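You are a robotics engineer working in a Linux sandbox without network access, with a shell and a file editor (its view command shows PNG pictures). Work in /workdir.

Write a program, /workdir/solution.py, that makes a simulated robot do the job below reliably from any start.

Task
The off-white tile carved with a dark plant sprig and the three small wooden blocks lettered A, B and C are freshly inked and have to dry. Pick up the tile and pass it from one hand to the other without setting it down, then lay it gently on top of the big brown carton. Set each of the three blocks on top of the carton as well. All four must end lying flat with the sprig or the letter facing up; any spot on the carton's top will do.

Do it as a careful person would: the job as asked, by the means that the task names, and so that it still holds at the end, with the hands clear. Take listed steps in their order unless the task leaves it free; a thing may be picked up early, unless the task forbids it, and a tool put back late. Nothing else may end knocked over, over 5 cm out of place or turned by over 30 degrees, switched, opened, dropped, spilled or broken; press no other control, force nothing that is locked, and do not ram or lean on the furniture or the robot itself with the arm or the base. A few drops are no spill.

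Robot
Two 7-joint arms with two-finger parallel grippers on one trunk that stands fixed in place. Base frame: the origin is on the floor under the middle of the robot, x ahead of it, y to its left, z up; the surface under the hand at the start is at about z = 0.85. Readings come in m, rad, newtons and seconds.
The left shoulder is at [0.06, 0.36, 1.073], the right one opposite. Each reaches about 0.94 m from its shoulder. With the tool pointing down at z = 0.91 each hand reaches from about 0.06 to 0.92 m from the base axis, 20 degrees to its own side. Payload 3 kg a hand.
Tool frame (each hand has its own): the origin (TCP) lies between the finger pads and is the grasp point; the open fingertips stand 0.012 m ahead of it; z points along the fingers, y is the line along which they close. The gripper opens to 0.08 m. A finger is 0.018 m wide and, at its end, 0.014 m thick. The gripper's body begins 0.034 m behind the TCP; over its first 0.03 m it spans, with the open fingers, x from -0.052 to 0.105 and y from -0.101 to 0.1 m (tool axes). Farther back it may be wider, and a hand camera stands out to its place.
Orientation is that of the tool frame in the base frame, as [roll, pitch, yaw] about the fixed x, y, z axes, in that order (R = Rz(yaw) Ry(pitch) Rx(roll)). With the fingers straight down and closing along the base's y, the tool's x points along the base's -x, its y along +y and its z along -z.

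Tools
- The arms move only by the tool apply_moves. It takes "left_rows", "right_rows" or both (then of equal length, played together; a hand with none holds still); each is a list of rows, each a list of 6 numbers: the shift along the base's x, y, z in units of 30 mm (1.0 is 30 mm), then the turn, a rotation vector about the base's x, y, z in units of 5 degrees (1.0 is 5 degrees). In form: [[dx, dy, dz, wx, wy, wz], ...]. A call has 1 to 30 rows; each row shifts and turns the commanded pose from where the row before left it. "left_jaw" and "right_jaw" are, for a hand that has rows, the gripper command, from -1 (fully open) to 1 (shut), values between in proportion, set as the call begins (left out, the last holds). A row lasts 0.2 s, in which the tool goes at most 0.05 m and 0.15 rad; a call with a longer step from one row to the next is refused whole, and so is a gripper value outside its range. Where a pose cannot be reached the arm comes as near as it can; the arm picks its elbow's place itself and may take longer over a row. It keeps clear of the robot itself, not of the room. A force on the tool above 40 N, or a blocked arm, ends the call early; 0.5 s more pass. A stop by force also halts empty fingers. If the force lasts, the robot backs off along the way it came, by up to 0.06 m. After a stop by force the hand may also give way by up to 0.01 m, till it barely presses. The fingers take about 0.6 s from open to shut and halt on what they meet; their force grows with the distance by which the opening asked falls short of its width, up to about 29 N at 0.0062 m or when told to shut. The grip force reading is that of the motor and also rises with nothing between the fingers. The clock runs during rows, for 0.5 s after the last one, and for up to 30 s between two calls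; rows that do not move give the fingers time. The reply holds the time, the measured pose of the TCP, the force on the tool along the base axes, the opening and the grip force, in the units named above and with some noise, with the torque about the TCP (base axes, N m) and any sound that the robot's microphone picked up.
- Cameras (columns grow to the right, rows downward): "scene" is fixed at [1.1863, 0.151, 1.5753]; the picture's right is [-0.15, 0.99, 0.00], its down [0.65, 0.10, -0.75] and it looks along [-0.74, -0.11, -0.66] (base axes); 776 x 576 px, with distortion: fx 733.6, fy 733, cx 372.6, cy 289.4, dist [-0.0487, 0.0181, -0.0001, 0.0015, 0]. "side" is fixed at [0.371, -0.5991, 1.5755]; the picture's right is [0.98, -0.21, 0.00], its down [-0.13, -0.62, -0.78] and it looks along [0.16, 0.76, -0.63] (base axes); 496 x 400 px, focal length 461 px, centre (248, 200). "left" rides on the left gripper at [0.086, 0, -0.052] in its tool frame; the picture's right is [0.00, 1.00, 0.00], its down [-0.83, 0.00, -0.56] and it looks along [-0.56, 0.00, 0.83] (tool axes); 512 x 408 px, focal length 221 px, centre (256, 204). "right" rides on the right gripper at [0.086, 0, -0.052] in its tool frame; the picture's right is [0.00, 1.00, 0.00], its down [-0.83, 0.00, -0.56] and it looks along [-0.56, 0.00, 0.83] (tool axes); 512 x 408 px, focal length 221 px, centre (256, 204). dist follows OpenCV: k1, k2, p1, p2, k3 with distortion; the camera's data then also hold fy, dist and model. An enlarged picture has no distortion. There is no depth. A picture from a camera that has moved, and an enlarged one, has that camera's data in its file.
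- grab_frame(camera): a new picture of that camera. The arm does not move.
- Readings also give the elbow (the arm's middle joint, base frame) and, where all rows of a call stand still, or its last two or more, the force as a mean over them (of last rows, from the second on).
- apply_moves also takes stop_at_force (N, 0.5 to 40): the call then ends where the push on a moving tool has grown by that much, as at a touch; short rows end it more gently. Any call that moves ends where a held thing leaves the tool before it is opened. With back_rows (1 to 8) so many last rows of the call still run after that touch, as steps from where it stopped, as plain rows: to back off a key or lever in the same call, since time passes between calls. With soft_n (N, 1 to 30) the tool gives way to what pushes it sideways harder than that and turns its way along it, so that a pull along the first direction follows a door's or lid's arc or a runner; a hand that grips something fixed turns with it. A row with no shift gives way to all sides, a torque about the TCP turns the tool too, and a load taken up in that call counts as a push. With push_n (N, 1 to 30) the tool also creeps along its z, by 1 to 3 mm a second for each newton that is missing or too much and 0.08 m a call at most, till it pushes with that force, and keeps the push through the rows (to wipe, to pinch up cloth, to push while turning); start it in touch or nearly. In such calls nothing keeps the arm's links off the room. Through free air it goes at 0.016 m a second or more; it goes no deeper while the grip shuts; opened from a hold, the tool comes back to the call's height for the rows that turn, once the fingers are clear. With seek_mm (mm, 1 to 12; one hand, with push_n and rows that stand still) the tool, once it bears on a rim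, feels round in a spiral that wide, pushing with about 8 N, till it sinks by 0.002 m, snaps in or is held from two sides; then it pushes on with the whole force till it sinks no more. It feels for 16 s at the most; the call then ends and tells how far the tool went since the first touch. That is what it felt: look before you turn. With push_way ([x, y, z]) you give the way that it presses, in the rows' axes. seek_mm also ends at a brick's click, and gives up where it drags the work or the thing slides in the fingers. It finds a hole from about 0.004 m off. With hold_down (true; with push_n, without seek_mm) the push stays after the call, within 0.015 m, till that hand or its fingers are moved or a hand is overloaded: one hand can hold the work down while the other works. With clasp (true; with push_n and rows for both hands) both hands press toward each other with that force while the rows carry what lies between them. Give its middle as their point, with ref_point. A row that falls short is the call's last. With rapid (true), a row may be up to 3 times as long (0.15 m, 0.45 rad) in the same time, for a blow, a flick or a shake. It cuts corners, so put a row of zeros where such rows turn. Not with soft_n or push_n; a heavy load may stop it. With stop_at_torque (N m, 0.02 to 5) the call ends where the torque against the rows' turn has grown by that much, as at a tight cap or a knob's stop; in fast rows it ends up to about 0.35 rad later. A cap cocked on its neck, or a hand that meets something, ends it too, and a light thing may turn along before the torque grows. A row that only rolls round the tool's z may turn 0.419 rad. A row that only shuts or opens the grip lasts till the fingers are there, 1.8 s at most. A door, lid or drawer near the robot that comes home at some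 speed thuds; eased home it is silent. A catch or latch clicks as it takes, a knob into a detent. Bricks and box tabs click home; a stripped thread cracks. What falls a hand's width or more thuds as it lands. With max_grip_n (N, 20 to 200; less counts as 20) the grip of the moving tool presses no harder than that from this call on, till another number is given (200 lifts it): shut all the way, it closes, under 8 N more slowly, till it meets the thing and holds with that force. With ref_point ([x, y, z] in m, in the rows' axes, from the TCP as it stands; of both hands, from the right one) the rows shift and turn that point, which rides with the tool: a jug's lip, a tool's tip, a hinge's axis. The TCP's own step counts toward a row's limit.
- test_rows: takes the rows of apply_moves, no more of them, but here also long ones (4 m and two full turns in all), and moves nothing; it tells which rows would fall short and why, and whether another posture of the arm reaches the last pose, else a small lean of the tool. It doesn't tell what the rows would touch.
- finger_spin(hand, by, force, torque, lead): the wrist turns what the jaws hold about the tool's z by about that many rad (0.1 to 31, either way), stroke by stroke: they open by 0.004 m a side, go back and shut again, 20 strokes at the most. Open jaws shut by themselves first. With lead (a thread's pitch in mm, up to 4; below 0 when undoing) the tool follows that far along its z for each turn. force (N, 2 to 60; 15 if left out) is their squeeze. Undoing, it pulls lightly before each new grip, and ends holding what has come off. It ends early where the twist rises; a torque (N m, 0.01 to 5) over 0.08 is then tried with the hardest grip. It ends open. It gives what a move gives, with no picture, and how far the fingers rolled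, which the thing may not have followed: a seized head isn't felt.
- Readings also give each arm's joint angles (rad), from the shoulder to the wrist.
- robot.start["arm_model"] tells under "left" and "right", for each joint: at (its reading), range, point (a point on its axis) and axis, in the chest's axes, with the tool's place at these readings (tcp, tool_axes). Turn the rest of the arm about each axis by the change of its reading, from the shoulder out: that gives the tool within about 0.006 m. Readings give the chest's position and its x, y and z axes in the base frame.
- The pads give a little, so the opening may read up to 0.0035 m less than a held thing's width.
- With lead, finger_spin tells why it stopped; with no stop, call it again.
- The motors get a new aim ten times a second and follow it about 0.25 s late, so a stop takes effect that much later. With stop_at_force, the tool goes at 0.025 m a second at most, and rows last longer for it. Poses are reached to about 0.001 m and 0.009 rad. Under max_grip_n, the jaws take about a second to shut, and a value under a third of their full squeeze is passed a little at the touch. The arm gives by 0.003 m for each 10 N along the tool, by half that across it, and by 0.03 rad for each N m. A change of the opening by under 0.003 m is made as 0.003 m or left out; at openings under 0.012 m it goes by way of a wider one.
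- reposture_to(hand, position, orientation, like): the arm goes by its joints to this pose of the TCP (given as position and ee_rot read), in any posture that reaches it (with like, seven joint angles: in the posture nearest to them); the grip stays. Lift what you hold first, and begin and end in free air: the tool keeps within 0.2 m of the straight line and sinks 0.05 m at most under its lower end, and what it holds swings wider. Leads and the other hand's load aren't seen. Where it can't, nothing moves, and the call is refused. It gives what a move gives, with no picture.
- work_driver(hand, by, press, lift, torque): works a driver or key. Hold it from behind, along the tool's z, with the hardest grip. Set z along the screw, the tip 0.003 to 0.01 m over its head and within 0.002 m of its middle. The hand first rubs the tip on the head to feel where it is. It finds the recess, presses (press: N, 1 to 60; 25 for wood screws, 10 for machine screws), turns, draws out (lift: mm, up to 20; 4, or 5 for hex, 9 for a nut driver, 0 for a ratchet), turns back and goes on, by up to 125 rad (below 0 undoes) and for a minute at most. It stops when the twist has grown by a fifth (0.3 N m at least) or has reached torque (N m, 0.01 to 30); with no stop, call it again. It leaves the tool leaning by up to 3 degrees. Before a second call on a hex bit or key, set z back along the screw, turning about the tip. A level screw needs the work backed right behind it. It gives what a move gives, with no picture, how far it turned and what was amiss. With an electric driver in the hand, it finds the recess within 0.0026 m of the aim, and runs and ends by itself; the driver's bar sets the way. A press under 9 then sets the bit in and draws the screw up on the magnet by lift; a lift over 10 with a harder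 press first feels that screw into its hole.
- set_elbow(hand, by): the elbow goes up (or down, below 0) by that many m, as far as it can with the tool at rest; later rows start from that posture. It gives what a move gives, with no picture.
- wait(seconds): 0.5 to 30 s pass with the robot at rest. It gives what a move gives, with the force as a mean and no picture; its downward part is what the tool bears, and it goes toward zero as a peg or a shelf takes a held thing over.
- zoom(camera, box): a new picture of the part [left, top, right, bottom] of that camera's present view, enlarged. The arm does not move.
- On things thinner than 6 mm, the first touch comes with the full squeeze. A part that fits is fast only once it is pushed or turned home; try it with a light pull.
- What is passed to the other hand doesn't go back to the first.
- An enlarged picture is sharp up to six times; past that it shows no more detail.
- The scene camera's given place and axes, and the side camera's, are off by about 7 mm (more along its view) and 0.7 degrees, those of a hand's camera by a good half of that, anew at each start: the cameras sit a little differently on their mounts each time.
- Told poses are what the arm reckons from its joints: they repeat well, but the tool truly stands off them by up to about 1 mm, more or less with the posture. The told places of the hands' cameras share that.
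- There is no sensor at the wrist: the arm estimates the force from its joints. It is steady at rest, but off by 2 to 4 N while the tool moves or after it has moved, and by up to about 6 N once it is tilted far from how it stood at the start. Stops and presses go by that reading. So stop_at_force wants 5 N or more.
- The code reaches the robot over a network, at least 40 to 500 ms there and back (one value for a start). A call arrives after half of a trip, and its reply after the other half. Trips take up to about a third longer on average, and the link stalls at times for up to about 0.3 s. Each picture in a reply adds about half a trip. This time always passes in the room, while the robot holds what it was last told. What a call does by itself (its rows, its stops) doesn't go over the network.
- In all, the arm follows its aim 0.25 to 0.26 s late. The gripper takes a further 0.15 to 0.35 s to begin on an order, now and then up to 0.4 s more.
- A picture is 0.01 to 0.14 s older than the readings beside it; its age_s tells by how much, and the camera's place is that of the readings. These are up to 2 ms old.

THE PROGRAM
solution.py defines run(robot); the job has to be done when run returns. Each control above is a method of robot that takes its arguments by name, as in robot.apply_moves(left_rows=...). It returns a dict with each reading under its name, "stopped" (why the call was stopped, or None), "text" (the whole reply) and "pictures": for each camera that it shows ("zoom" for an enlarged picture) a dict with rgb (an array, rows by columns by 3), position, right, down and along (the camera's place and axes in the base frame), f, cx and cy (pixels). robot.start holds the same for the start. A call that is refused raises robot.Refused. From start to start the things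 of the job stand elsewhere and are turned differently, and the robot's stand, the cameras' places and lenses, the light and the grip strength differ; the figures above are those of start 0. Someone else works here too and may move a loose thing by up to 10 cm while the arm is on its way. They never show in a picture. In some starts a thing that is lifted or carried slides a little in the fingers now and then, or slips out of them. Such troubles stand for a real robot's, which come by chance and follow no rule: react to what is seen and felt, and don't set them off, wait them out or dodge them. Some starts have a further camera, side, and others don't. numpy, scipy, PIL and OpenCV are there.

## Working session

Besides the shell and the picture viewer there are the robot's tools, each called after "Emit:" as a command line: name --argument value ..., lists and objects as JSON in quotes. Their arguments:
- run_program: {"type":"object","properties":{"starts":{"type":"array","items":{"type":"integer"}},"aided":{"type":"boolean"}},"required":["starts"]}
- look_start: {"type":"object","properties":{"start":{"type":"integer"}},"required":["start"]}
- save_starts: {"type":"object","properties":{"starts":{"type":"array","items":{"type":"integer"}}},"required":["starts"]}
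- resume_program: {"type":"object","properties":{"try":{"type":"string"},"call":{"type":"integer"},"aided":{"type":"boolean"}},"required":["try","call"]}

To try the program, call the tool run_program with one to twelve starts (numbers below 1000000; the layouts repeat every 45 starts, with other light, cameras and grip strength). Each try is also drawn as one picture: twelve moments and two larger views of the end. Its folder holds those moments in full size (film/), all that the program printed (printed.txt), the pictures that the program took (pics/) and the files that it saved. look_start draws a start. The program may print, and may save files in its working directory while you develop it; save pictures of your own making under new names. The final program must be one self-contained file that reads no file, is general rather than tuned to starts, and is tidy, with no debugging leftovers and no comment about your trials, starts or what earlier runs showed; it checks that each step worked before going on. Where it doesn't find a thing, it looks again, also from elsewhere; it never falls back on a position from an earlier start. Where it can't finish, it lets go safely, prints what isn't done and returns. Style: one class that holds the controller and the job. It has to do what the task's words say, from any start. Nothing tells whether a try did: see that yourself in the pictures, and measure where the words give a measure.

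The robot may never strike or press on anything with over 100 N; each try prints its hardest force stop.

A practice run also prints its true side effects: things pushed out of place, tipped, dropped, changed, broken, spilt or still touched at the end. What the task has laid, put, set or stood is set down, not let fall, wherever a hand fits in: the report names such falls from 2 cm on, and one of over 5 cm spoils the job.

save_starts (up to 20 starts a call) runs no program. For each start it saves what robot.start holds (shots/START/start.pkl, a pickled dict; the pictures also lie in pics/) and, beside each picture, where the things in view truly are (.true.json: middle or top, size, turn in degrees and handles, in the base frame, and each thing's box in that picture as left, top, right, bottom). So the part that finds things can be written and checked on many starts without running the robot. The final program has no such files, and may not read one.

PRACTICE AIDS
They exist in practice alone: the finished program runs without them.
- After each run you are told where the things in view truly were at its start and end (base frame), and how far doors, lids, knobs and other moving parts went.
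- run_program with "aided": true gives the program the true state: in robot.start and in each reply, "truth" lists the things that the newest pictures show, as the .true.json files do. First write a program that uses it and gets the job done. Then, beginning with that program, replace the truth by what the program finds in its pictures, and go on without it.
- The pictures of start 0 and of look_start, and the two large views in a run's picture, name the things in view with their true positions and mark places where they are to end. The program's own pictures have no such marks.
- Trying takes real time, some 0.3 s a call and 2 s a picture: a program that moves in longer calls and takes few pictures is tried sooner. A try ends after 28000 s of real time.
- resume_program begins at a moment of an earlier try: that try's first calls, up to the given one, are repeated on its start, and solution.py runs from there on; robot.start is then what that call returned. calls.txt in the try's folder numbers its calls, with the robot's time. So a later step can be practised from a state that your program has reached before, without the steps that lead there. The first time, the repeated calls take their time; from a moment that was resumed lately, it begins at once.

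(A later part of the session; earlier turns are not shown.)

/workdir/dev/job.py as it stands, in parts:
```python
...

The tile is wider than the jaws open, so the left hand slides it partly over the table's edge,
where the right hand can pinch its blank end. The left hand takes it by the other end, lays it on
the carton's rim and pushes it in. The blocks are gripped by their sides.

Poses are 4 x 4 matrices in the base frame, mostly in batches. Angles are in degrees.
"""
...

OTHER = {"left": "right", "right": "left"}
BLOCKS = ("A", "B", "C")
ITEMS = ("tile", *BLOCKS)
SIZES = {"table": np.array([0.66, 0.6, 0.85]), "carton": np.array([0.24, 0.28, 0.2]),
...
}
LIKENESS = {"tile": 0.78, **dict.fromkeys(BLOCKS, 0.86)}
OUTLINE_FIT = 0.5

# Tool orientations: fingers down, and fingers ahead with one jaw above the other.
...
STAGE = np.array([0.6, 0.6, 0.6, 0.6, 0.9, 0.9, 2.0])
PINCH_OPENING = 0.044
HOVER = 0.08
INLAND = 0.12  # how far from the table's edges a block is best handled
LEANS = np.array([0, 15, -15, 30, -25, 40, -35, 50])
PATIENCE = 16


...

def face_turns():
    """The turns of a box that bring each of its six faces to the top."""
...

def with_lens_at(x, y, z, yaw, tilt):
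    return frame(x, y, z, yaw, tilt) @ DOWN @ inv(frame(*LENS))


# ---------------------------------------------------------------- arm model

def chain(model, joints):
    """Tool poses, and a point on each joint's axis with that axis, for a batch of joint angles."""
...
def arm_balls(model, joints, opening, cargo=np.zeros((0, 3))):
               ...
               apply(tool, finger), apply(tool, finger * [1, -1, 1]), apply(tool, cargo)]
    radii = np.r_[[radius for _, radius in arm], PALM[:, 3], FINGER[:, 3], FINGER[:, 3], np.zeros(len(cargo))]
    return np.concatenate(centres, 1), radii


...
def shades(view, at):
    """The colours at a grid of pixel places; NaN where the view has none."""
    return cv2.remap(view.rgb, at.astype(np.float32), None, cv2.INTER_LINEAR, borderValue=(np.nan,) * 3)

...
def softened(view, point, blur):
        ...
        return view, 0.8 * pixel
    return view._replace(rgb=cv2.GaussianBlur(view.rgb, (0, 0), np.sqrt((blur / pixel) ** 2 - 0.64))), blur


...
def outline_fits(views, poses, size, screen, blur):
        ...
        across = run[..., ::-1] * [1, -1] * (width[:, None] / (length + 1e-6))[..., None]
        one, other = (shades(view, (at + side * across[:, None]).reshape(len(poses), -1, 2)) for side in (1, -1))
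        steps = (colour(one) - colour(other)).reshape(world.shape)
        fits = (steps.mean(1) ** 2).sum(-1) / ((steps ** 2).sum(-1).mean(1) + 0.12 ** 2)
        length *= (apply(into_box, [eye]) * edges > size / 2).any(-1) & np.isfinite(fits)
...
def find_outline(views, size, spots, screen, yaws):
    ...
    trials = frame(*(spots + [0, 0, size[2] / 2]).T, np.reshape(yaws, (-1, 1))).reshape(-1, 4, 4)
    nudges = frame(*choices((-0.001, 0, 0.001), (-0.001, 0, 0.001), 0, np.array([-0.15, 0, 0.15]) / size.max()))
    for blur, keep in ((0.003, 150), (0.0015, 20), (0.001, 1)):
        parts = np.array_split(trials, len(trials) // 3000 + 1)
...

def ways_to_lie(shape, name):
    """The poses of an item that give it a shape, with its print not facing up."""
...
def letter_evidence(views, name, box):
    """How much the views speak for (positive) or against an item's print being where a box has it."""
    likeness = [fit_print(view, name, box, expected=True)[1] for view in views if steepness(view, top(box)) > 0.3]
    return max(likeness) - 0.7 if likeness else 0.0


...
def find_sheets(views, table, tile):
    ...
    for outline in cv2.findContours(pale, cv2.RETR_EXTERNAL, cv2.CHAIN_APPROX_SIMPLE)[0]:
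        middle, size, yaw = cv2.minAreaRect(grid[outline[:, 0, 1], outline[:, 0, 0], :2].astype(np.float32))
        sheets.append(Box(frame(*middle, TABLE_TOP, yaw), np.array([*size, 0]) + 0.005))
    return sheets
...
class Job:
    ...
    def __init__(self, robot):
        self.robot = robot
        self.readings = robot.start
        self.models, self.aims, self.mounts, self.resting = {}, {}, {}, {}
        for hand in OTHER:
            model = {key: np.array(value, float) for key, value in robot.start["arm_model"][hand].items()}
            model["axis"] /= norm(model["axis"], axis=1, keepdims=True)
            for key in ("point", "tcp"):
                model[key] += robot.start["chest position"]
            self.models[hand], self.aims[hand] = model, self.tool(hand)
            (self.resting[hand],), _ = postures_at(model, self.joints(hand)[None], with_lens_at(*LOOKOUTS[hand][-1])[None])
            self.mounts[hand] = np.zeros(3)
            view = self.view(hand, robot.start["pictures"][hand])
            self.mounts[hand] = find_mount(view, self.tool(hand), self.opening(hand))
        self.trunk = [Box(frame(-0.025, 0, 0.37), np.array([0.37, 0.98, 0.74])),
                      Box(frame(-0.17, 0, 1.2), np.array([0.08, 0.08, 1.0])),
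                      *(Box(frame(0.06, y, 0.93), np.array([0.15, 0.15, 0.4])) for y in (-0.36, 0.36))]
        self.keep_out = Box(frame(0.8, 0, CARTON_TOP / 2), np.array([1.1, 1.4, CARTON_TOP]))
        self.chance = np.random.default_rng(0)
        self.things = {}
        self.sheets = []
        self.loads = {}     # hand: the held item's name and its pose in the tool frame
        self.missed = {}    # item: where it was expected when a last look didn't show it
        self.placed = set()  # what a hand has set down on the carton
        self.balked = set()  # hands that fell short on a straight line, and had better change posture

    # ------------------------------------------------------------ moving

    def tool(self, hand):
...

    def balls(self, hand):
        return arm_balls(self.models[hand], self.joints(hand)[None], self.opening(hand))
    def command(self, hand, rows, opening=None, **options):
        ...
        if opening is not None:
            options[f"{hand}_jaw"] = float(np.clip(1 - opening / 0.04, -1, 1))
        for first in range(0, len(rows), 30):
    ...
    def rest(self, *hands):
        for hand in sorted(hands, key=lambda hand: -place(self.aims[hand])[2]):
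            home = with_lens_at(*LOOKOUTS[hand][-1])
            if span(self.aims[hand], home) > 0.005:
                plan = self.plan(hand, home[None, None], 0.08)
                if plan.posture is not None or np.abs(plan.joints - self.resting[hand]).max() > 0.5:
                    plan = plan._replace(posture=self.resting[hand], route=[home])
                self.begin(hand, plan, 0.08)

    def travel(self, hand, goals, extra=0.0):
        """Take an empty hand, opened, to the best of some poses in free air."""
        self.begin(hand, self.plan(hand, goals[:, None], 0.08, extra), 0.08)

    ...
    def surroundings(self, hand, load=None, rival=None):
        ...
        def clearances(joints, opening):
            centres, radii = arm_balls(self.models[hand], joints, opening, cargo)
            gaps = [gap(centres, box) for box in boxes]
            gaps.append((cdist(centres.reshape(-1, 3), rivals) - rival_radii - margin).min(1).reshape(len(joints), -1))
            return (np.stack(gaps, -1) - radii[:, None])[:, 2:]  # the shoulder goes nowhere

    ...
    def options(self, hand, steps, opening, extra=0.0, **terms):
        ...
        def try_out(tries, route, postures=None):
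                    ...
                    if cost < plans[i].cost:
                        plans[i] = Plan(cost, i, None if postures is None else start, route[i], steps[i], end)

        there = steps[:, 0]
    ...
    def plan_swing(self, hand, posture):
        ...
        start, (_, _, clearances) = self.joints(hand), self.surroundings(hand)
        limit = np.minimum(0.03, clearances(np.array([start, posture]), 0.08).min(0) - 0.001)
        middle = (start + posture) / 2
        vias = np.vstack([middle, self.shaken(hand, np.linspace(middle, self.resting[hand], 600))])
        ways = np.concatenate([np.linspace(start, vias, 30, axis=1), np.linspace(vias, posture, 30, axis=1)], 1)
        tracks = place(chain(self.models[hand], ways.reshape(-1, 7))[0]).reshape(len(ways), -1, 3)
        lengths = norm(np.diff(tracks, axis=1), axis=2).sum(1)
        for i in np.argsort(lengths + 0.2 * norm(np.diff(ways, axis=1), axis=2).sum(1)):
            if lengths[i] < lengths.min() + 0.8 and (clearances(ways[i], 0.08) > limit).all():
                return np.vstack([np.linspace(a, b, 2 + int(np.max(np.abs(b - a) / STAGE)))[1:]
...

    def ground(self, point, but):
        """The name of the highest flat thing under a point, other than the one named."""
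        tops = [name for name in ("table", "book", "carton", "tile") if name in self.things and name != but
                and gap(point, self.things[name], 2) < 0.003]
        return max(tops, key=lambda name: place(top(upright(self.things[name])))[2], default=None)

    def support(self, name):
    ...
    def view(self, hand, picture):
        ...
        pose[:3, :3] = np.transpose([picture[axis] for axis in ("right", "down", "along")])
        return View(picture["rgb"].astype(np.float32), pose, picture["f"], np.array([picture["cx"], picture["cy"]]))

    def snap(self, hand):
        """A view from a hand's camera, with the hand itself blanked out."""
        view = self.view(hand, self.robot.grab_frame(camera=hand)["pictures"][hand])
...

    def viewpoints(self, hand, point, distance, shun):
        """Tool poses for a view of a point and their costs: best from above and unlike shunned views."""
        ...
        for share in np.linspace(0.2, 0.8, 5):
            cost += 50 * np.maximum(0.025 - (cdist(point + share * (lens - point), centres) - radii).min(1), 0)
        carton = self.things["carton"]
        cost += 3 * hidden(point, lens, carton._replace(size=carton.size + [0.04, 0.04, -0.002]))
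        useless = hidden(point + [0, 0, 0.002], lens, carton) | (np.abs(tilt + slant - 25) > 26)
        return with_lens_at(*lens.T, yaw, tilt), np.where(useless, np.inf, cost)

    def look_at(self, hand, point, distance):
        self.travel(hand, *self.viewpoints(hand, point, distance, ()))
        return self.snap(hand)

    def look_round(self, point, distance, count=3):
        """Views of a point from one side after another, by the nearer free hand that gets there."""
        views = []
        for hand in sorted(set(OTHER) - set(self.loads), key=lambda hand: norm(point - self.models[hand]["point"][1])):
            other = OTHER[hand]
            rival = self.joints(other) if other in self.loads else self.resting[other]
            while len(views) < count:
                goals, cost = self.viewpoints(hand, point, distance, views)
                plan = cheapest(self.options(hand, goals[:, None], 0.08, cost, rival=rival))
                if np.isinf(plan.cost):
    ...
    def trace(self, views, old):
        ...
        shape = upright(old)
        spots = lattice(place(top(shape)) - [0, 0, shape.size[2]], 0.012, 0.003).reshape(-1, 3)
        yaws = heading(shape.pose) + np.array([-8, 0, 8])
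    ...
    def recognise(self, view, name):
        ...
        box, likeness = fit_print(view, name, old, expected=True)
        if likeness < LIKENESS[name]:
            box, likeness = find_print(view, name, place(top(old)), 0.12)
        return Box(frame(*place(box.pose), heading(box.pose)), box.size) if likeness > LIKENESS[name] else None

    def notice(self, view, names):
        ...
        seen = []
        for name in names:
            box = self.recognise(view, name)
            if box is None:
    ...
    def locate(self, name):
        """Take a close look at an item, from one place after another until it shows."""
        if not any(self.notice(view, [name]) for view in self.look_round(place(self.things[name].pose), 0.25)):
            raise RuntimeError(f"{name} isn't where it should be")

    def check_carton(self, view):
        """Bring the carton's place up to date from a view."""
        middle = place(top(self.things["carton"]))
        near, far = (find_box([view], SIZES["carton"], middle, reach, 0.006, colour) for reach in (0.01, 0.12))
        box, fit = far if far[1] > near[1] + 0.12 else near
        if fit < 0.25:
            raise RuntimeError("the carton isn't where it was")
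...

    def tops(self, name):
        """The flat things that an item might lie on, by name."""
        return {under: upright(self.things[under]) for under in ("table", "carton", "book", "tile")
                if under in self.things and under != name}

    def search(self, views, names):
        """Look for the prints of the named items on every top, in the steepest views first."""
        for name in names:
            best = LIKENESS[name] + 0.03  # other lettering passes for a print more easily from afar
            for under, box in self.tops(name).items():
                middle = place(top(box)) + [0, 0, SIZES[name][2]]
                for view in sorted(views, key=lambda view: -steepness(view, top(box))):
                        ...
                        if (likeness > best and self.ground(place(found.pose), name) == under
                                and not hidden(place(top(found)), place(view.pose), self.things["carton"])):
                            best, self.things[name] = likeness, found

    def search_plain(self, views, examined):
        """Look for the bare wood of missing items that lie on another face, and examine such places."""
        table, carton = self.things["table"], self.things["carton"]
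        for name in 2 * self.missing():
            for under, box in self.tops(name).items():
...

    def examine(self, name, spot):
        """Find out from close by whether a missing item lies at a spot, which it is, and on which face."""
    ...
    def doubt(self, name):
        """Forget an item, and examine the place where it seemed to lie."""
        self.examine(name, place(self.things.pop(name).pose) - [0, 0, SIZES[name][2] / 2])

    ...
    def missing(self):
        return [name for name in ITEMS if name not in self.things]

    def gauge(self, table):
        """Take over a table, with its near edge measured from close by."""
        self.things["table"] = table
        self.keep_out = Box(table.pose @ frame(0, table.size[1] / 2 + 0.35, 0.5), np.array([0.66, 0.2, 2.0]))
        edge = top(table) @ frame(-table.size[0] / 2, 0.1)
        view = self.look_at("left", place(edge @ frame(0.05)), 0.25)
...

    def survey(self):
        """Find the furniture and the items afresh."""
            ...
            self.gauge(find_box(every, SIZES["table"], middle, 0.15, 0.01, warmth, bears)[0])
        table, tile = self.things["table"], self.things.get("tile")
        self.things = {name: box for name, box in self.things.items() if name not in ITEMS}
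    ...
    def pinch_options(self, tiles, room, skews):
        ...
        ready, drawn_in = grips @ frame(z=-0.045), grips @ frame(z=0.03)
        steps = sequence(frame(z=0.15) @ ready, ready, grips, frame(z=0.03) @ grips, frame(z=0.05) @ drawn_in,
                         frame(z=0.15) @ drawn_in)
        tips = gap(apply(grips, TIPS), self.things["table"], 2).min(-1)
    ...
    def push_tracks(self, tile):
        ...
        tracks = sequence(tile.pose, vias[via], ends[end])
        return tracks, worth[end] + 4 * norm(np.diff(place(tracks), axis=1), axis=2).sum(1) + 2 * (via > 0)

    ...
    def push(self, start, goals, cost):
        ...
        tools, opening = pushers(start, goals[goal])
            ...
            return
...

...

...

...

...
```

```bash
cd /workdir/dev; cat > /tmp/e.py <<'E'
from ed import Ed
e=Ed()
e.rep('''The tile is wider than the jaws open, so the left hand slides it partly over the table's edge,
where the right hand can pinch its blank end. The left hand takes it by the other end, lays it on
the carton's rim and pushes it in. The blocks are gripped by their sides.

''','''The tile is wider than the jaws open, so it is first slid partly over the table's edge, where the
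right hand can pinch its blank rim. The left hand takes it from there and lays it on the carton's
edge, and a push brings all of it onto the top. The blocks are gripped by their sides; one that
has fallen over is set down at another lean of the hand until its letter is up again.

Everything is found with the hands' cameras, and looked at once more just before it is touched.
Every move is first tried on a model of the arms. After any trouble the table is surveyed afresh.

''')
e.rep('''OTHER = {"left": "right", "right": "left"}
''','''OTHER = {"left": "right", "right": "left"}
BLANK = (np.nan,) * 3
''')
e.rep('''LIKENESS = {"tile": 0.78, **dict.fromkeys(BLOCKS, 0.86)}
OUTLINE_FIT = 0.5
''','''# How well a picture has to match, at the least: a print, a small thing's outline, the carton's top.
LIKENESS = {"tile": 0.78, **dict.fromkeys(BLOCKS, 0.86)}
OUTLINE_FIT = 0.5
CARTON_FIT = 0.25
''')
e.rep('''PINCH_OPENING = 0.044
HOVER = 0.08
INLAND = 0.12  # how far from the table's edges a block is best handled
LEANS = np.array([0, 15, -15, 30, -25, 40, -35, 50])
PATIENCE = 16
''','''
WIDE_OPEN = 0.08
PINCH_OPENING = 0.044
LEEWAY = 0.022  # how much wider than a block the jaws open
HOVER = 0.08    # the height of the last look before a touch
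INLAND = 0.12   # how far from the table's edges a block is best handled
LEANS = np.array([0, 15, -15, 30, -25, 40, -35, 50])  # of the hand on a block
PATIENCE = 16   # the number of troubles at which the job is given up
''')
e.rep('''def face_turns():''','''def foot(box):
    """The point on which an upright box stands."""
    return place(box.pose) - [0, 0, box.size[2] / 2]


def face_turns():''')
e.rep('''    radii = np.r_[[radius for _, radius in arm], PALM[:, 3], FINGER[:, 3], FINGER[:, 3], np.zeros(len(cargo))]
    return np.concatenate(centres, 1), radii
''','''    radii = [[radius for _, radius in arm], PALM[:, 3], FINGER[:, 3], FINGER[:, 3], np.zeros(len(cargo))]
    return np.concatenate(centres, 1), np.concatenate(radii)
''')
e.rep("borderValue=(np.nan,) * 3)","borderValue=BLANK)")
e.rep('''    return view._replace(rgb=cv2.GaussianBlur(view.rgb, (0, 0), np.sqrt((blur / pixel) ** 2 - 0.64))), blur
''','''    rgb = cv2.GaussianBlur(view.rgb, (0, 0), np.sqrt((blur / pixel) ** 2 - 0.8 ** 2))
    return view._replace(rgb=rgb), blur
''')
e.rep('''        one, other = (shades(view, (at + side * across[:, None]).reshape(len(poses), -1, 2)) for side in (1, -1))
''','''        one, other = (shades(view, (at + side * across[:, None]).reshape(len(poses), -1, 2))
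                      for side in (1, -1))
''')
e.rep('''    nudges = frame(*choices((-0.001, 0, 0.001), (-0.001, 0, 0.001), 0, np.array([-0.15, 0, 0.15]) / size.max()))
''','''    signs = np.array([-1, 0, 1])
    nudges = frame(*choices(0.001 * signs, 0.001 * signs, 0, 0.15 * signs / size.max()))
''')
e.rep('''    likeness = [fit_print(view, name, box, expected=True)[1] for view in views if steepness(view, top(box)) > 0.3]
    return max(likeness) - 0.7 if likeness else 0.0
''','''    facing = [view for view in views if steepness(view, top(box)) > 0.3]
    return max((fit_print(view, name, box, expected=True)[1] - 0.7 for view in facing), default=0.0)
''')
e.rep('''        middle, size, yaw = cv2.minAreaRect(grid[outline[:, 0, 1], outline[:, 0, 0], :2].astype(np.float32))
''','''        columns, rows = outline[:, 0].T
        middle, size, yaw = cv2.minAreaRect(grid[rows, columns, :2].astype(np.float32))
''')
e.rep('''def with_lens_at(x, y, z, yaw, tilt):
    return frame(x, y, z, yaw, tilt) @ DOWN @ inv(frame(*LENS))
''','''def with_lens_at(x, y, z, yaw, tilt):
    return frame(x, y, z, yaw, tilt) @ DOWN @ inv(frame(*LENS))


def home(hand):
    return with_lens_at(*LOOKOUTS[hand][-1])
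''')
e.cut('''        self.models, self.aims, self.mounts, self.resting = {}, {}, {}, {}
''','''    # ------------------------------------------------------------ moving''','''        self.models, self.aims, self.mounts, self.resting = {}, {}, {}, {}
        for hand in OTHER:
            model = {key: np.array(value, float) for key, value in robot.start["arm_model"][hand].items()}
            model["axis"] /= norm(model["axis"], axis=1, keepdims=True)
            for key in ("point", "tcp"):
                model[key] += robot.start["chest position"]
            self.models[hand], self.aims[hand] = model, self.tool(hand)
            (self.resting[hand],), _ = postures_at(model, self.joints(hand)[None], home(hand)[None])
            self.mounts[hand] = np.zeros(3)
            view = self.view(hand, robot.start["pictures"][hand])
            self.mounts[hand] = find_mount(view, self.tool(hand), self.opening(hand))
        self.trunk = [Box(frame(-0.025, 0, 0.37), np.array([0.37, 0.98, 0.74])),
                      Box(frame(-0.17, 0, 1.2), np.array([0.08, 0.08, 1.0])),
                      *(Box(frame(0.06, y, 0.93), np.array([0.15, 0.15, 0.4])) for y in (-0.36, 0.36))]
        # Space that the arms shun: at first all that is low ahead, later the easel's place beside the table.
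        self.keep_out = Box(frame(0.8, 0, CARTON_TOP / 2), np.array([1.1, 1.4, CARTON_TOP]))
        self.chance = np.random.default_rng(0)
        self.things = {}     # name: where it is
        self.sheets = []     # paper on the table, which nothing is to be slid over or set on
        self.loads = {}      # hand: the held item's name and its pose in the tool frame
        self.missed = {}     # item: where it was expected when a last look didn't show it
        self.placed = set()  # what a hand has set down on the carton
        self.balked = set()  # hands that fell short on a straight line, and had better change posture

''')
e.rep('''    def balls(self, hand):''','''    def distance(self, hand, points):
        """How far points are from a hand's shoulder."""
        return norm(points - self.models[hand]["point"][1], axis=-1)

    def balls(self, hand):''')
e.rep("1 - opening / 0.04, -1, 1)","1 - 2 * opening / WIDE_OPEN, -1, 1)")
e.rep('''            home = with_lens_at(*LOOKOUTS[hand][-1])
            if span(self.aims[hand], home) > 0.005:
                plan = self.plan(hand, home[None, None], 0.08)
                if plan.posture is not None or np.abs(plan.joints - self.resting[hand]).max() > 0.5:
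                    plan = plan._replace(posture=self.resting[hand], route=[home])
                self.begin(hand, plan, 0.08)
''','''            if span(self.aims[hand], home(hand)) > 0.005:
                plan = self.plan(hand, home(hand)[None, None], WIDE_OPEN)
                if plan.posture is not None or np.abs(plan.joints - self.resting[hand]).max() > 0.5:
                    plan = plan._replace(posture=self.resting[hand], route=plan.steps)
                self.begin(hand, plan, WIDE_OPEN)
''')
e.rep("self.begin(hand, self.plan(hand, goals[:, None], 0.08, extra), 0.08)","self.begin(hand, self.plan(hand, goals[:, None], WIDE_OPEN, extra), WIDE_OPEN)")
e.rep('''            gaps = [gap(centres, box) for box in boxes]
            gaps.append((cdist(centres.reshape(-1, 3), rivals) - rival_radii - margin).min(1).reshape(len(joints), -1))
''','''            to_rival = (cdist(centres.reshape(-1, 3), rivals) - rival_radii - margin).min(1)
            gaps = [*(gap(centres, box) for box in boxes), to_rival.reshape(len(joints), -1)]
''')
e.rep('''                        plans[i] = Plan(cost, i, None if postures is None else start, route[i], steps[i], end)
''','''                        posture = None if postures is None else start
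                        plans[i] = Plan(cost, i, posture, route[i], steps[i], end)
''')
e.rep("clearances(np.array([start, posture]), 0.08)","clearances(np.array([start, posture]), WIDE_OPEN)")
e.rep("(clearances(ways[i], 0.08) > limit)","(clearances(ways[i], WIDE_OPEN) > limit)")
e.rep('''        ways = np.concatenate([np.linspace(start, vias, 30, axis=1), np.linspace(vias, posture, 30, axis=1)], 1)
''','''        ways = np.hstack([np.linspace(start, vias, 30, axis=1), np.linspace(vias, posture, 30, axis=1)])
''')
e.rep('''    def ground(self, point, but):
        """The name of the highest flat thing under a point, other than the one named."""
        tops = [name for name in ("table", "book", "carton", "tile") if name in self.things and name != but
                and gap(point, self.things[name], 2) < 0.003]
        return max(tops, key=lambda name: place(top(upright(self.things[name])))[2], default=None)
''','''    def tops(self, name):
        """The flat things that an item might lie on, by name."""
        return {under: upright(self.things[under]) for under in ("table", "carton", "book", "tile")
                if under in self.things and under != name}

    def ground(self, point, name):
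        """The name of the highest flat thing that an item at a point would lie on."""
        heights = {under: place(top(box))[2] for under, box in self.tops(name).items()
                   if gap(point, box, 2) < 0.003}
        return max(heights, key=heights.get, default=None)
''')
e.rep('''    def tops(self, name):
        """The flat things that an item might lie on, by name."""
        return {under: upright(self.things[under]) for under in ("table", "carton", "book", "tile")
                if under in self.things and under != name}

    def search(self''','''    def search(self''')
e.rep('''        return View(picture["rgb"].astype(np.float32), pose, picture["f"], np.array([picture["cx"], picture["cy"]]))
''','''        centre = np.array([picture["cx"], picture["cy"]])
        return View(picture["rgb"].astype(np.float32), pose, picture["f"], centre)
''')
e.cut('''        """A view from a hand's camera, with the hand itself blanked out."""''','''    def viewpoints(''','''        """A view from a hand's camera, with that hand and an arm that holds something blanked out."""
        view = self.view(hand, self.robot.grab_frame(camera=hand)["pictures"][hand])
        profile = ((-0.002, 0.013), (0.016, 0.013), (-0.002, -0.01), (0.005, -0.045), (0.03, -0.045))
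        finger = np.array([(x, self.opening(hand) / 2 + y, z) for x in (-0.011, 0.011) for y, z in profile])
        palm = [(x, y, -0.033) for x in (-0.05, 0.02) for y in (-0.1, 0.1)]
        for part in (finger, finger * [1, -1, 1], palm):
            corners = np.rint(pixels(view, apply(self.tool(hand), part))).astype(np.int32)
            cv2.fillConvexPoly(view.rgb, cv2.convexHull(corners), BLANK)
        if OTHER[hand] in self.loads:
            (centres,), radii = self.balls(OTHER[hand])
            depths = apply(inv(view.pose), centres)[:, 2]
            for at, radius, depth in zip(np.rint(pixels(view, centres)).astype(int), radii + 0.006, depths):
                if depth > 2 * radius:
                    cv2.circle(view.rgb, at.tolist(), round(view.focal * radius / depth), BLANK, -1)
        return view

''')
e.rep('''            cost += 50 * np.maximum(0.025 - (cdist(point + share * (lens - point), centres) - radii).min(1), 0)
''','''            past_arm = (cdist(point + share * (lens - point), centres) - radii).min(1)
            cost += 50 * np.maximum(0.025 - past_arm, 0)
''')
e.rep('''key=lambda hand: norm(point - self.models[hand]["point"][1])):''','''key=lambda hand: self.distance(hand, point)):''')
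e.rep("self.options(hand, goals[:, None], 0.08, cost, rival=rival)","self.options(hand, goals[:, None], WIDE_OPEN, cost, rival=rival)")
e.rep("spots = lattice(place(top(shape)) - [0, 0, shape.size[2]], 0.012, 0.003)","spots = lattice(foot(shape), 0.012, 0.003)")
e.rep('''        return Box(frame(*place(box.pose), heading(box.pose)), box.size) if likeness > LIKENESS[name] else None
''','''        if likeness < LIKENESS[name]:
            return None
        return Box(frame(*place(box.pose), heading(box.pose)), box.size)
''')
e.rep('''        if not any(self.notice(view, [name]) for view in self.look_round(place(self.things[name].pose), 0.25)):
''','''        views = self.look_round(place(self.things[name].pose), 0.25)
        if not any(self.notice(view, [name]) for view in views):
''')
e.rep('''        middle = place(top(self.things["carton"]))
        near, far = (find_box([view], SIZES["carton"], middle, reach, 0.006, colour) for reach in (0.01, 0.12))
        box, fit = far if far[1] > near[1] + 0.12 else near
        if fit < 0.25:''','''        old = self.things["carton"]
        near, far = (find_box([view], old.size, place(top(old)), reach, 0.006, colour)
                     for reach in (0.01, 0.12))
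        box, fit = far if far[1] > near[1] + 0.12 else near
        if fit < CARTON_FIT:''')
e.rep('''        for name in names:
            best = LIKENESS[name] + 0.03''','''        carton = self.things["carton"]
        for name in names:
            best = LIKENESS[name] + 0.03''')
e.rep('''place(view.pose), self.things["carton"])):
                            best''','''place(view.pose), carton)):
                            best''')
e.cut('''        table, carton = self.things["table"], self.things["carton"]
        for name in 2 * self.missing():''','''    def examine(self''','''        carton = self.things["carton"]
        for name in 2 * self.missing():
            for under, box in self.tops(name).items():
                spots = place(top(box) @ frame(*spots_on(box, 0.004, 0.003)))
                solid = [other for other in self.clutter(under, ()) if other.size[2] > 0.01]
                free = np.min([gap(spots, other, 2) for other in solid], 0) > 0.008
                free &= cdist(spots, examined).min(1) > 0.03
                if under == "table":
                    free &= ruddy(views, spots, carton)
                if name not in self.things and free.any():
                    shape, fit = find_plain(views, name, spots[free], carton)
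                    if fit > OUTLINE_FIT:
                        examined.append(foot(shape))
                        self.examine(name, foot(shape))

''')
e.rep('''def ways_to_lie(shape, name):''','''def ruddy(views, spots, screen):
    """Which spots look warmer in colour than most, as the blocks' wood does on the table."""
    warm = np.array([warmth(sample(view, spots[None]))[0, :, 0] for view in views])
    warm[np.array([hidden(spots + [0, 0, 0.002], place(view.pose), screen) for view in views])] = np.nan
    return np.ma.median(np.ma.masked_invalid(warm - np.nanmedian(warm)), 0).filled(0) > 0.08


def ways_to_lie(shape, name):''')
e.rep("self.examine(name, place(self.things.pop(name).pose) - [0, 0, SIZES[name][2] / 2])","self.examine(name, foot(self.things.pop(name)))")
e.rep('''        self.things["table"] = table
        self.keep_out = Box(table.pose @ frame(0, table.size[1] / 2 + 0.35, 0.5), np.array([0.66, 0.2, 2.0]))
''','''        self.things["table"] = table
        self.keep_out = Box(table.pose @ frame(0, table.size[1] / 2 + 0.35, 0.5), np.array([0.66, 0.2, 2]))
''')
e.cut('''    def survey(self):''','''        table, tile = self.things["table"], self.things.get("tile")''','''    def find_furniture(self):
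        """Find the carton, the book and the table, and give the views that were taken for it."""
        views = {hand: [] for hand in OTHER}
        self.rest(*OTHER)
        for hand, lookouts in LOOKOUTS.items():
            for lookout in lookouts:
                self.travel(hand, with_lens_at(*lookout)[None])
                views[hand].append(self.snap(hand))
            self.rest(hand)
        every = views["left"] + views["right"]
        ahead, right = np.array([0.65, 0, TABLE_TOP]), np.array([0.72, -0.15, CARTON_TOP])
        carton, fit = find_box(views["right"], SIZES["carton"], right, 0.3, 0.006, colour)
        if fit < CARTON_FIT:
            raise RuntimeError("the carton isn't to be seen")
        self.things["carton"] = carton
        book, fit = find_box(every, SIZES["book"], ahead + [0, 0, SIZES["book"][2]], 0.35, 0.008, redness)
        if fit > 0.3:
            self.things["book"] = book
        if "table" not in self.things:
            bears = [place(box.pose) for box in self.things.values()]
            self.gauge(find_box(every, SIZES["table"], ahead, 0.15, 0.01, warmth, bears)[0])
        return every

    def survey(self):
        """Find everything afresh, from closer by if the overview doesn't show it."""
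        every = self.find_furniture()
''')
e.rep('''        table, tile = self.things["table"], self.things.get("tile")''','''        table, carton, tile = (self.things.get(name) for name in ("table", "carton", "tile"))''')
e.rep('''        steps = sequence(frame(z=0.15) @ ready, ready, grips, frame(z=0.03) @ grips, frame(z=0.05) @ drawn_in,
                         frame(z=0.15) @ drawn_in)''','''        steps = sequence(frame(z=0.15) @ ready, ready, grips, frame(z=0.03) @ grips,
                         frame(z=0.05) @ drawn_in, frame(z=0.15) @ drawn_in)''')
e.rep('''        return tracks, worth[end] + 4 * norm(np.diff(place(tracks), axis=1), axis=2).sum(1) + 2 * (via > 0)''','''        lengths = norm(np.diff(place(tracks), axis=1), axis=2).sum(1)
        return tracks, worth[end] + 4 * lengths + 2 * (via > 0)''')
e.rep('''        leaning = frame(-0.003 * (lean > 0), 0, 0.0014 * (lean > 0), pitch=-lean) @ frame(yaw=facing) @ DOWN
        behind, touching = (tools @ frame(-way) @ leaning for way in (0.011, 0))
        steps = sequence(frame(z=HOVER) @ start @ behind, start @ behind, start @ touching,
                         goals[goal] @ touching, goals[goal] @ behind, frame(z=HOVER) @ goals[goal] @ behind)
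        extra = cost[goal] + 1.5 * (lean > 0) + np.where(facing, 0, np.where(lean < 45, 0.5, np.inf))
        plans = {hand: cheapest(self.options(hand, steps, opening, extra, touch="tile", rival=self.resting[other]))
                 for hand, other in OTHER.items()}
        hand = "left" if plans["left"].cost < plans["right"].cost + 1 else "right"
        choice = plans[hand].choice
''','''        leans, ends, up = lean > 0, goals[goal], frame(z=HOVER)
        posed = frame(-0.003 * leans, 0, 0.0014 * leans, pitch=-lean) @ frame(yaw=facing) @ DOWN
        behind, touching = (tools @ frame(-way) @ posed for way in (0.011, 0))
        steps = sequence(up @ start @ behind, start @ behind, start @ touching,
                         ends @ touching, ends @ behind, up @ ends @ behind)
        extra = cost[goal] + 1.5 * leans + np.where(facing, 0, np.where(lean < 45, 0.5, np.inf))
        left, right = (cheapest(self.options(hand, steps, opening, extra, touch="tile",
                                             rival=self.resting[other])) for hand, other in OTHER.items())
        hand, choice = ("left", left.choice) if left.cost < right.cost + 1 else ("right", right.choice)
''')
e.rep('''        steps = self.approach("right", "tile", plan._replace(route=[*plan.route, plan.steps[1]]), PINCH_OPENING, "left")
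''','''        plan = plan._replace(route=[*plan.route, plan.steps[1]])
        steps = self.approach("right", "tile", plan, PINCH_OPENING, "left")
''')
e.rep('''        givers = frame(*choices((0.32, 0.38, 0.44), (-0.04, 0.03, 0.1), (1.05, 1.12), (-15, 0, 15, 30))) @ LEVEL
''','''        x, y, z, yaw = choices((0.32, 0.38, 0.44), (-0.04, 0.03, 0.1), (1.05, 1.12), (-15, 0, 15, 30))
        givers = frame(x, y, z, yaw) @ LEVEL
''')
e.rep('''        bare = np.min([-gap(middles, self.things["table"], 2),
                       *(gap(middles, box, 2) for box in self.clutter("table", ()) if box.size[2] > 0.01)], 0)
''','''        bare = np.min([gap(middles, box, 2) for box in self.clutter("table", ()) if box.size[2] > 0.01]
                      + [-gap(middles, self.things["table"], 2)], 0)
''')
e.rep('''                taking = cheapest(self.options("left", steps, PINCH_OPENING, extra, touch="tile", rival=giving.joints))
''','''                taking = cheapest(self.options("left", steps, PINCH_OPENING, extra, touch="tile",
                                               rival=giving.joints))
''')
e.rep('''        extra = np.where(free & (inside > 0.012), 0.02 * np.abs(skew) + 100 * np.maximum(0.025 - inside, 0), np.inf)
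        steps = sequence(frame(z=0.04) @ tools, tools, tools @ frame(z=-0.04))
        far = norm(place(tools) - self.models[hand]["point"][1], axis=1)
        return self.plan(hand, steps, PINCH_OPENING, extra + 10 * far, room=0.003)
''','''        extra = (0.02 * np.abs(skew) + 100 * np.maximum(0.025 - inside, 0)
                 + 10 * self.distance(hand, place(tools)))
        extra[~free | (inside < 0.012)] = np.inf
        steps = sequence(frame(z=0.04) @ tools, tools, tools @ frame(z=-0.04))
        return self.plan(hand, steps, PINCH_OPENING, extra, room=0.003)
''')
e.cut('''        spot, yaw, lean = choices(np.arange(len(spots)), np.arange(0, 360, 30), np.flatnonzero''','''    def grasp_options(''','''        leans = np.flatnonzero(costs <= costs.min() + 1.2)
        spot, yaw, lean = choices(np.arange(len(spots)), np.arange(0, 360, 30), leans)
        tools = frame(*spots[spot].T, yaw) @ tools[lean]
        points = apply(tools @ hold, hull(SIZES[name], 0.008))
        others = self.clutter(support, [name]) + (lane or [])
        free = np.min([gap(points, other, 2).min(1) for other in others], 0)
        margin = -gap(points, box, 2).max(1)
        cost = (costs[lean] + 60 * np.maximum(0.03 - free, 0)
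                + 40 * np.maximum(stretch(self.models[hand], tools) - 0.96, 0))
        if lane is None:
            cost += 30 * np.maximum(0.04 - margin, 0) + 3 * self.distance(hand, spots)[spot]
        else:
            far = np.max([self.distance(either, spots) for either in OTHER], 0)
            cost += 30 * np.maximum(INLAND - margin, 0) + 3 * far[spot]
            cost += 1.5 * self.chance.random(360)[yaw]  # so that it doesn't keep lying the same awkward way
        cost[(free < 0.008) | (margin < 0.008)] = np.inf
        best = np.argsort(cost)[np.r_[:100, 100:1000:10]]
        steps = sequence(frame(z=0.045) @ tools, tools)[best]
        return cheapest(self.options(hand, steps, opening, cost[best], touch=name, load=(name, hold), **terms))

''')
e.rep('''        opening = np.where(skew, 0.08, np.where(yaw % 180, *shape.size[:2]) + 0.022)
        extra = (0.03 * np.abs(lean) + 0.05 * np.abs(skew) + 150 * shift + 4 * norm(place(grips) - self.models[hand]["point"][1], axis=1)
''','''        opening = np.where(skew, WIDE_OPEN, np.where(yaw % 180, *shape.size[:2]) + LEEWAY)
        extra = (0.03 * np.abs(lean) + 0.05 * np.abs(skew) + 150 * shift
                 + 4 * self.distance(hand, place(grips))
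''')
e.rep('''            grasps = [grasp for name in names for hand in OTHER for grasp in self.grasp_options(hand, name, cramped)]
            for keep_free in ([None, []] if lane is None else [lane]):
                for grasp in sorted(grasps, key=lambda grasp: grasp.plan.cost):
                    setting = self.plan_setting(grasp.hand, grasp.name, grasp.hold, grasp.opening, keep_free,
                                                joints=grasp.plan.joints, rival=self.resting[OTHER[grasp.hand]])
''','''            grasps = [grasp for name in names for hand in OTHER
                      for grasp in self.grasp_options(hand, name, cramped)]
            for keep_free in ([None, []] if lane is None else [lane]):
                for grasp in sorted(grasps, key=lambda grasp: grasp.plan.cost):
                    hand, name, plan, opening, hold = grasp
                    setting = self.plan_setting(hand, name, hold, opening, keep_free, joints=plan.joints,
                                                rival=self.resting[OTHER[hand]])
''')
e.rep("@ SIZES[name], opening - 0.022)","@ SIZES[name], opening - LEEWAY)")
e.rep("opening = self.opening(hand) + 0.022","opening = self.opening(hand) + LEEWAY")
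e.rep('''        return [name for name in ITEMS if name not in self.placed or self.astray(name) or not faces_up(self.things[name])]
''','''        return [name for name in ITEMS
                if name not in self.placed or self.astray(name) or not faces_up(self.things[name])]
''')
e.rep('''        undone = self.undone() if "carton" in self.things else ITEMS
        print(f"Not on the carton as asked: {', '.join(undone)}" if undone else "All four lie on the carton.")
''','''        undone = ", ".join(self.undone())
        print(f"Not on the carton as asked: {undone}" if undone else "All four lie on the carton.")
''')
e.rep('''    def work(self):
''','''    def work(self):
        """Go on step by step; after any trouble, get clear and look at everything again."""
''')
e.rep('''            except (RuntimeError, self.robot.Refused) as trouble:''','''            except self.troubles as trouble:''',2)
e.rep('''        self.readings = robot.start
''','''        self.readings = robot.start
        self.troubles = (RuntimeError, ValueError, LookupError, robot.Refused)
''')
e.save()
E
PYTHONPATH=. python /tmp/e.py; awk 'length>110{print FNR": "$0}' job.py; python -c "import job"; sed -n '/    def work/,$p' job.py; grep -n "0\.08\b" job.py | cut -c1-140
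```

```text
1432:         return cheapest(self.options(hand, steps, opening, cost[best], touch=name, load=(name, hold), **terms))
    def work(self):
        """Go on step by step; after any trouble, get clear and look at everything again."""
        troubles, handled, stale = 0, 0, True
        for _ in range(5 * PATIENCE):
            try:
                if handled < troubles:
                    handled = troubles
                    for hand in OTHER:
                        if place(self.tool(hand))[2] < CARTON_TOP + 0.04:
                            self.back_off(hand)
                if stale and not self.loads:
                    self.survey()
                    stale = False
                if not self.step():
                    break
            except self.troubles as trouble:
                print(f"Trouble: {trouble}")
                self.aims = {hand: self.tool(hand) for hand in OTHER}
                troubles, stale = troubles + 1, True
                if troubles == PATIENCE:
                    break
        for hand in OTHER:
            try:
                self.let_go(hand)
            except self.troubles as trouble:
                print(f"Trouble: {trouble}")
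        undone = ", ".join(self.undone())
        print(f"Not on the carton as asked: {undone}" if undone else "All four lie on the carton.")


def run(robot):
    Job(robot).work()
65:PALM = np.array([(0, y, z, 0.03) for y in (-0.074, -0.037, 0, 0.037, 0.074) for z in (-0.062, -0.08)]
76:WIDE_OPEN = 0.08
79:HOVER = 0.08    # the height of the last look before a touch
308:    height = CARTON_TOP + 0.08 + 0.05 * np.abs(tools[:, 2, 1])
324:           (wrist - 0.075 * fore + 0.08 * axes[:, 5], 0.045), (wrist + 0.07 * axes[:, 5], 0.06),
522:    return np.ma.median(np.ma.masked_invalid(warm - np.nanmedian(warm)), 0).filled(0) > 0.08
636:                      Box(frame(-0.17, 0, 1.2), np.array([0.08, 0.08, 1.0])),
811:        least_slack = min(0.08 if "rival" in terms else 0.04, slack_of(model, joints)[0] - 0.02)
956:            cost += 3 * np.exp(-norm(lens - place(view.pose), axis=1) / 0.08)
```

```bash
cd /workdir/dev; cat > /tmp/e.py <<'E'
from ed import Ed
e=Ed()
e.rep("self.troubles","self.faults",3)
e.rep('''        return cheapest(self.options(hand, steps, opening, cost[best], touch=name, load=(name, hold), **terms))
''','''        plans = self.options(hand, steps, opening, cost[best], touch=name, load=(name, hold), **terms)
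        return cheapest(plans)
''')
e.save()
E
PYTHONPATH=. python /tmp/e.py; python - <<'E'
s=open('tail.py').read()
s=s.replace('''    _print(*[str(x)[:70] for x in a]); _log("!!", *a)''','''    _print(*[str(x)[:70] for x in a]); _log("!!", *a)
    import sys, traceback
    if sys.exc_info()[0] not in (None, RuntimeError):
        _print("BUG", sys.exc_info()[0].__name__); _log("BUG", traceback.format_exc())''')
s=s.replace('''if k not in ("robot", "readings")''','''if k not in ("robot", "readings", "faults")''')
s=s.replace('''_cc = Job.check_carton''','''_shove = Job.shove
def _sh2(self, hand, goal):
    _shove(self, hand, goal)
    _log(f"    shove rest={1000*span(self.aims[hand], goal):.0f}")
Job.shove = _sh2
_cc = Job.check_carton''')
open('tail.py','w').write(s)
E
(time python mock.py all > m_all.txt) 2>&1 | grep real; grep -c "All four" m_all.txt; grep -i "trouble\|not on\|error" m_all.txt | cut -c1-200 | head -20; tail -3 m_all.txt | cut -c1-250
```

```text
real	7m33.445s
45
42 cpu 20 sim 199 calls 87 slack 0.14 P P92/20 r:tile(6) l:tile(-130) ~r4 lay(-89,30) ~rR2 L in18 ~lR4 r:B >c l:C >c ~lR4 r:A >c ~rR2 | All four lie on the carton.
43 cpu 21 sim 187 calls 74 slack 0.16 P P178/15 r:tile(-1) l:tile(-110) ~r4 lay(-88,30) R in18 r:C >c r:B >c r:A >c ~rR2 | All four lie on the carton.
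44 cpu 18 sim 177 calls 67 slack 0.51 P P168/26 r:tile(-11) l:tile(175) lay(-84,37) R in19 r:C >c r:B >c r:A >c | All four lie on the carton.
```

```bash
cd /workdir/dev; cp job.py job_v6.py; sh mk.sh
```

```text
(no output)
```

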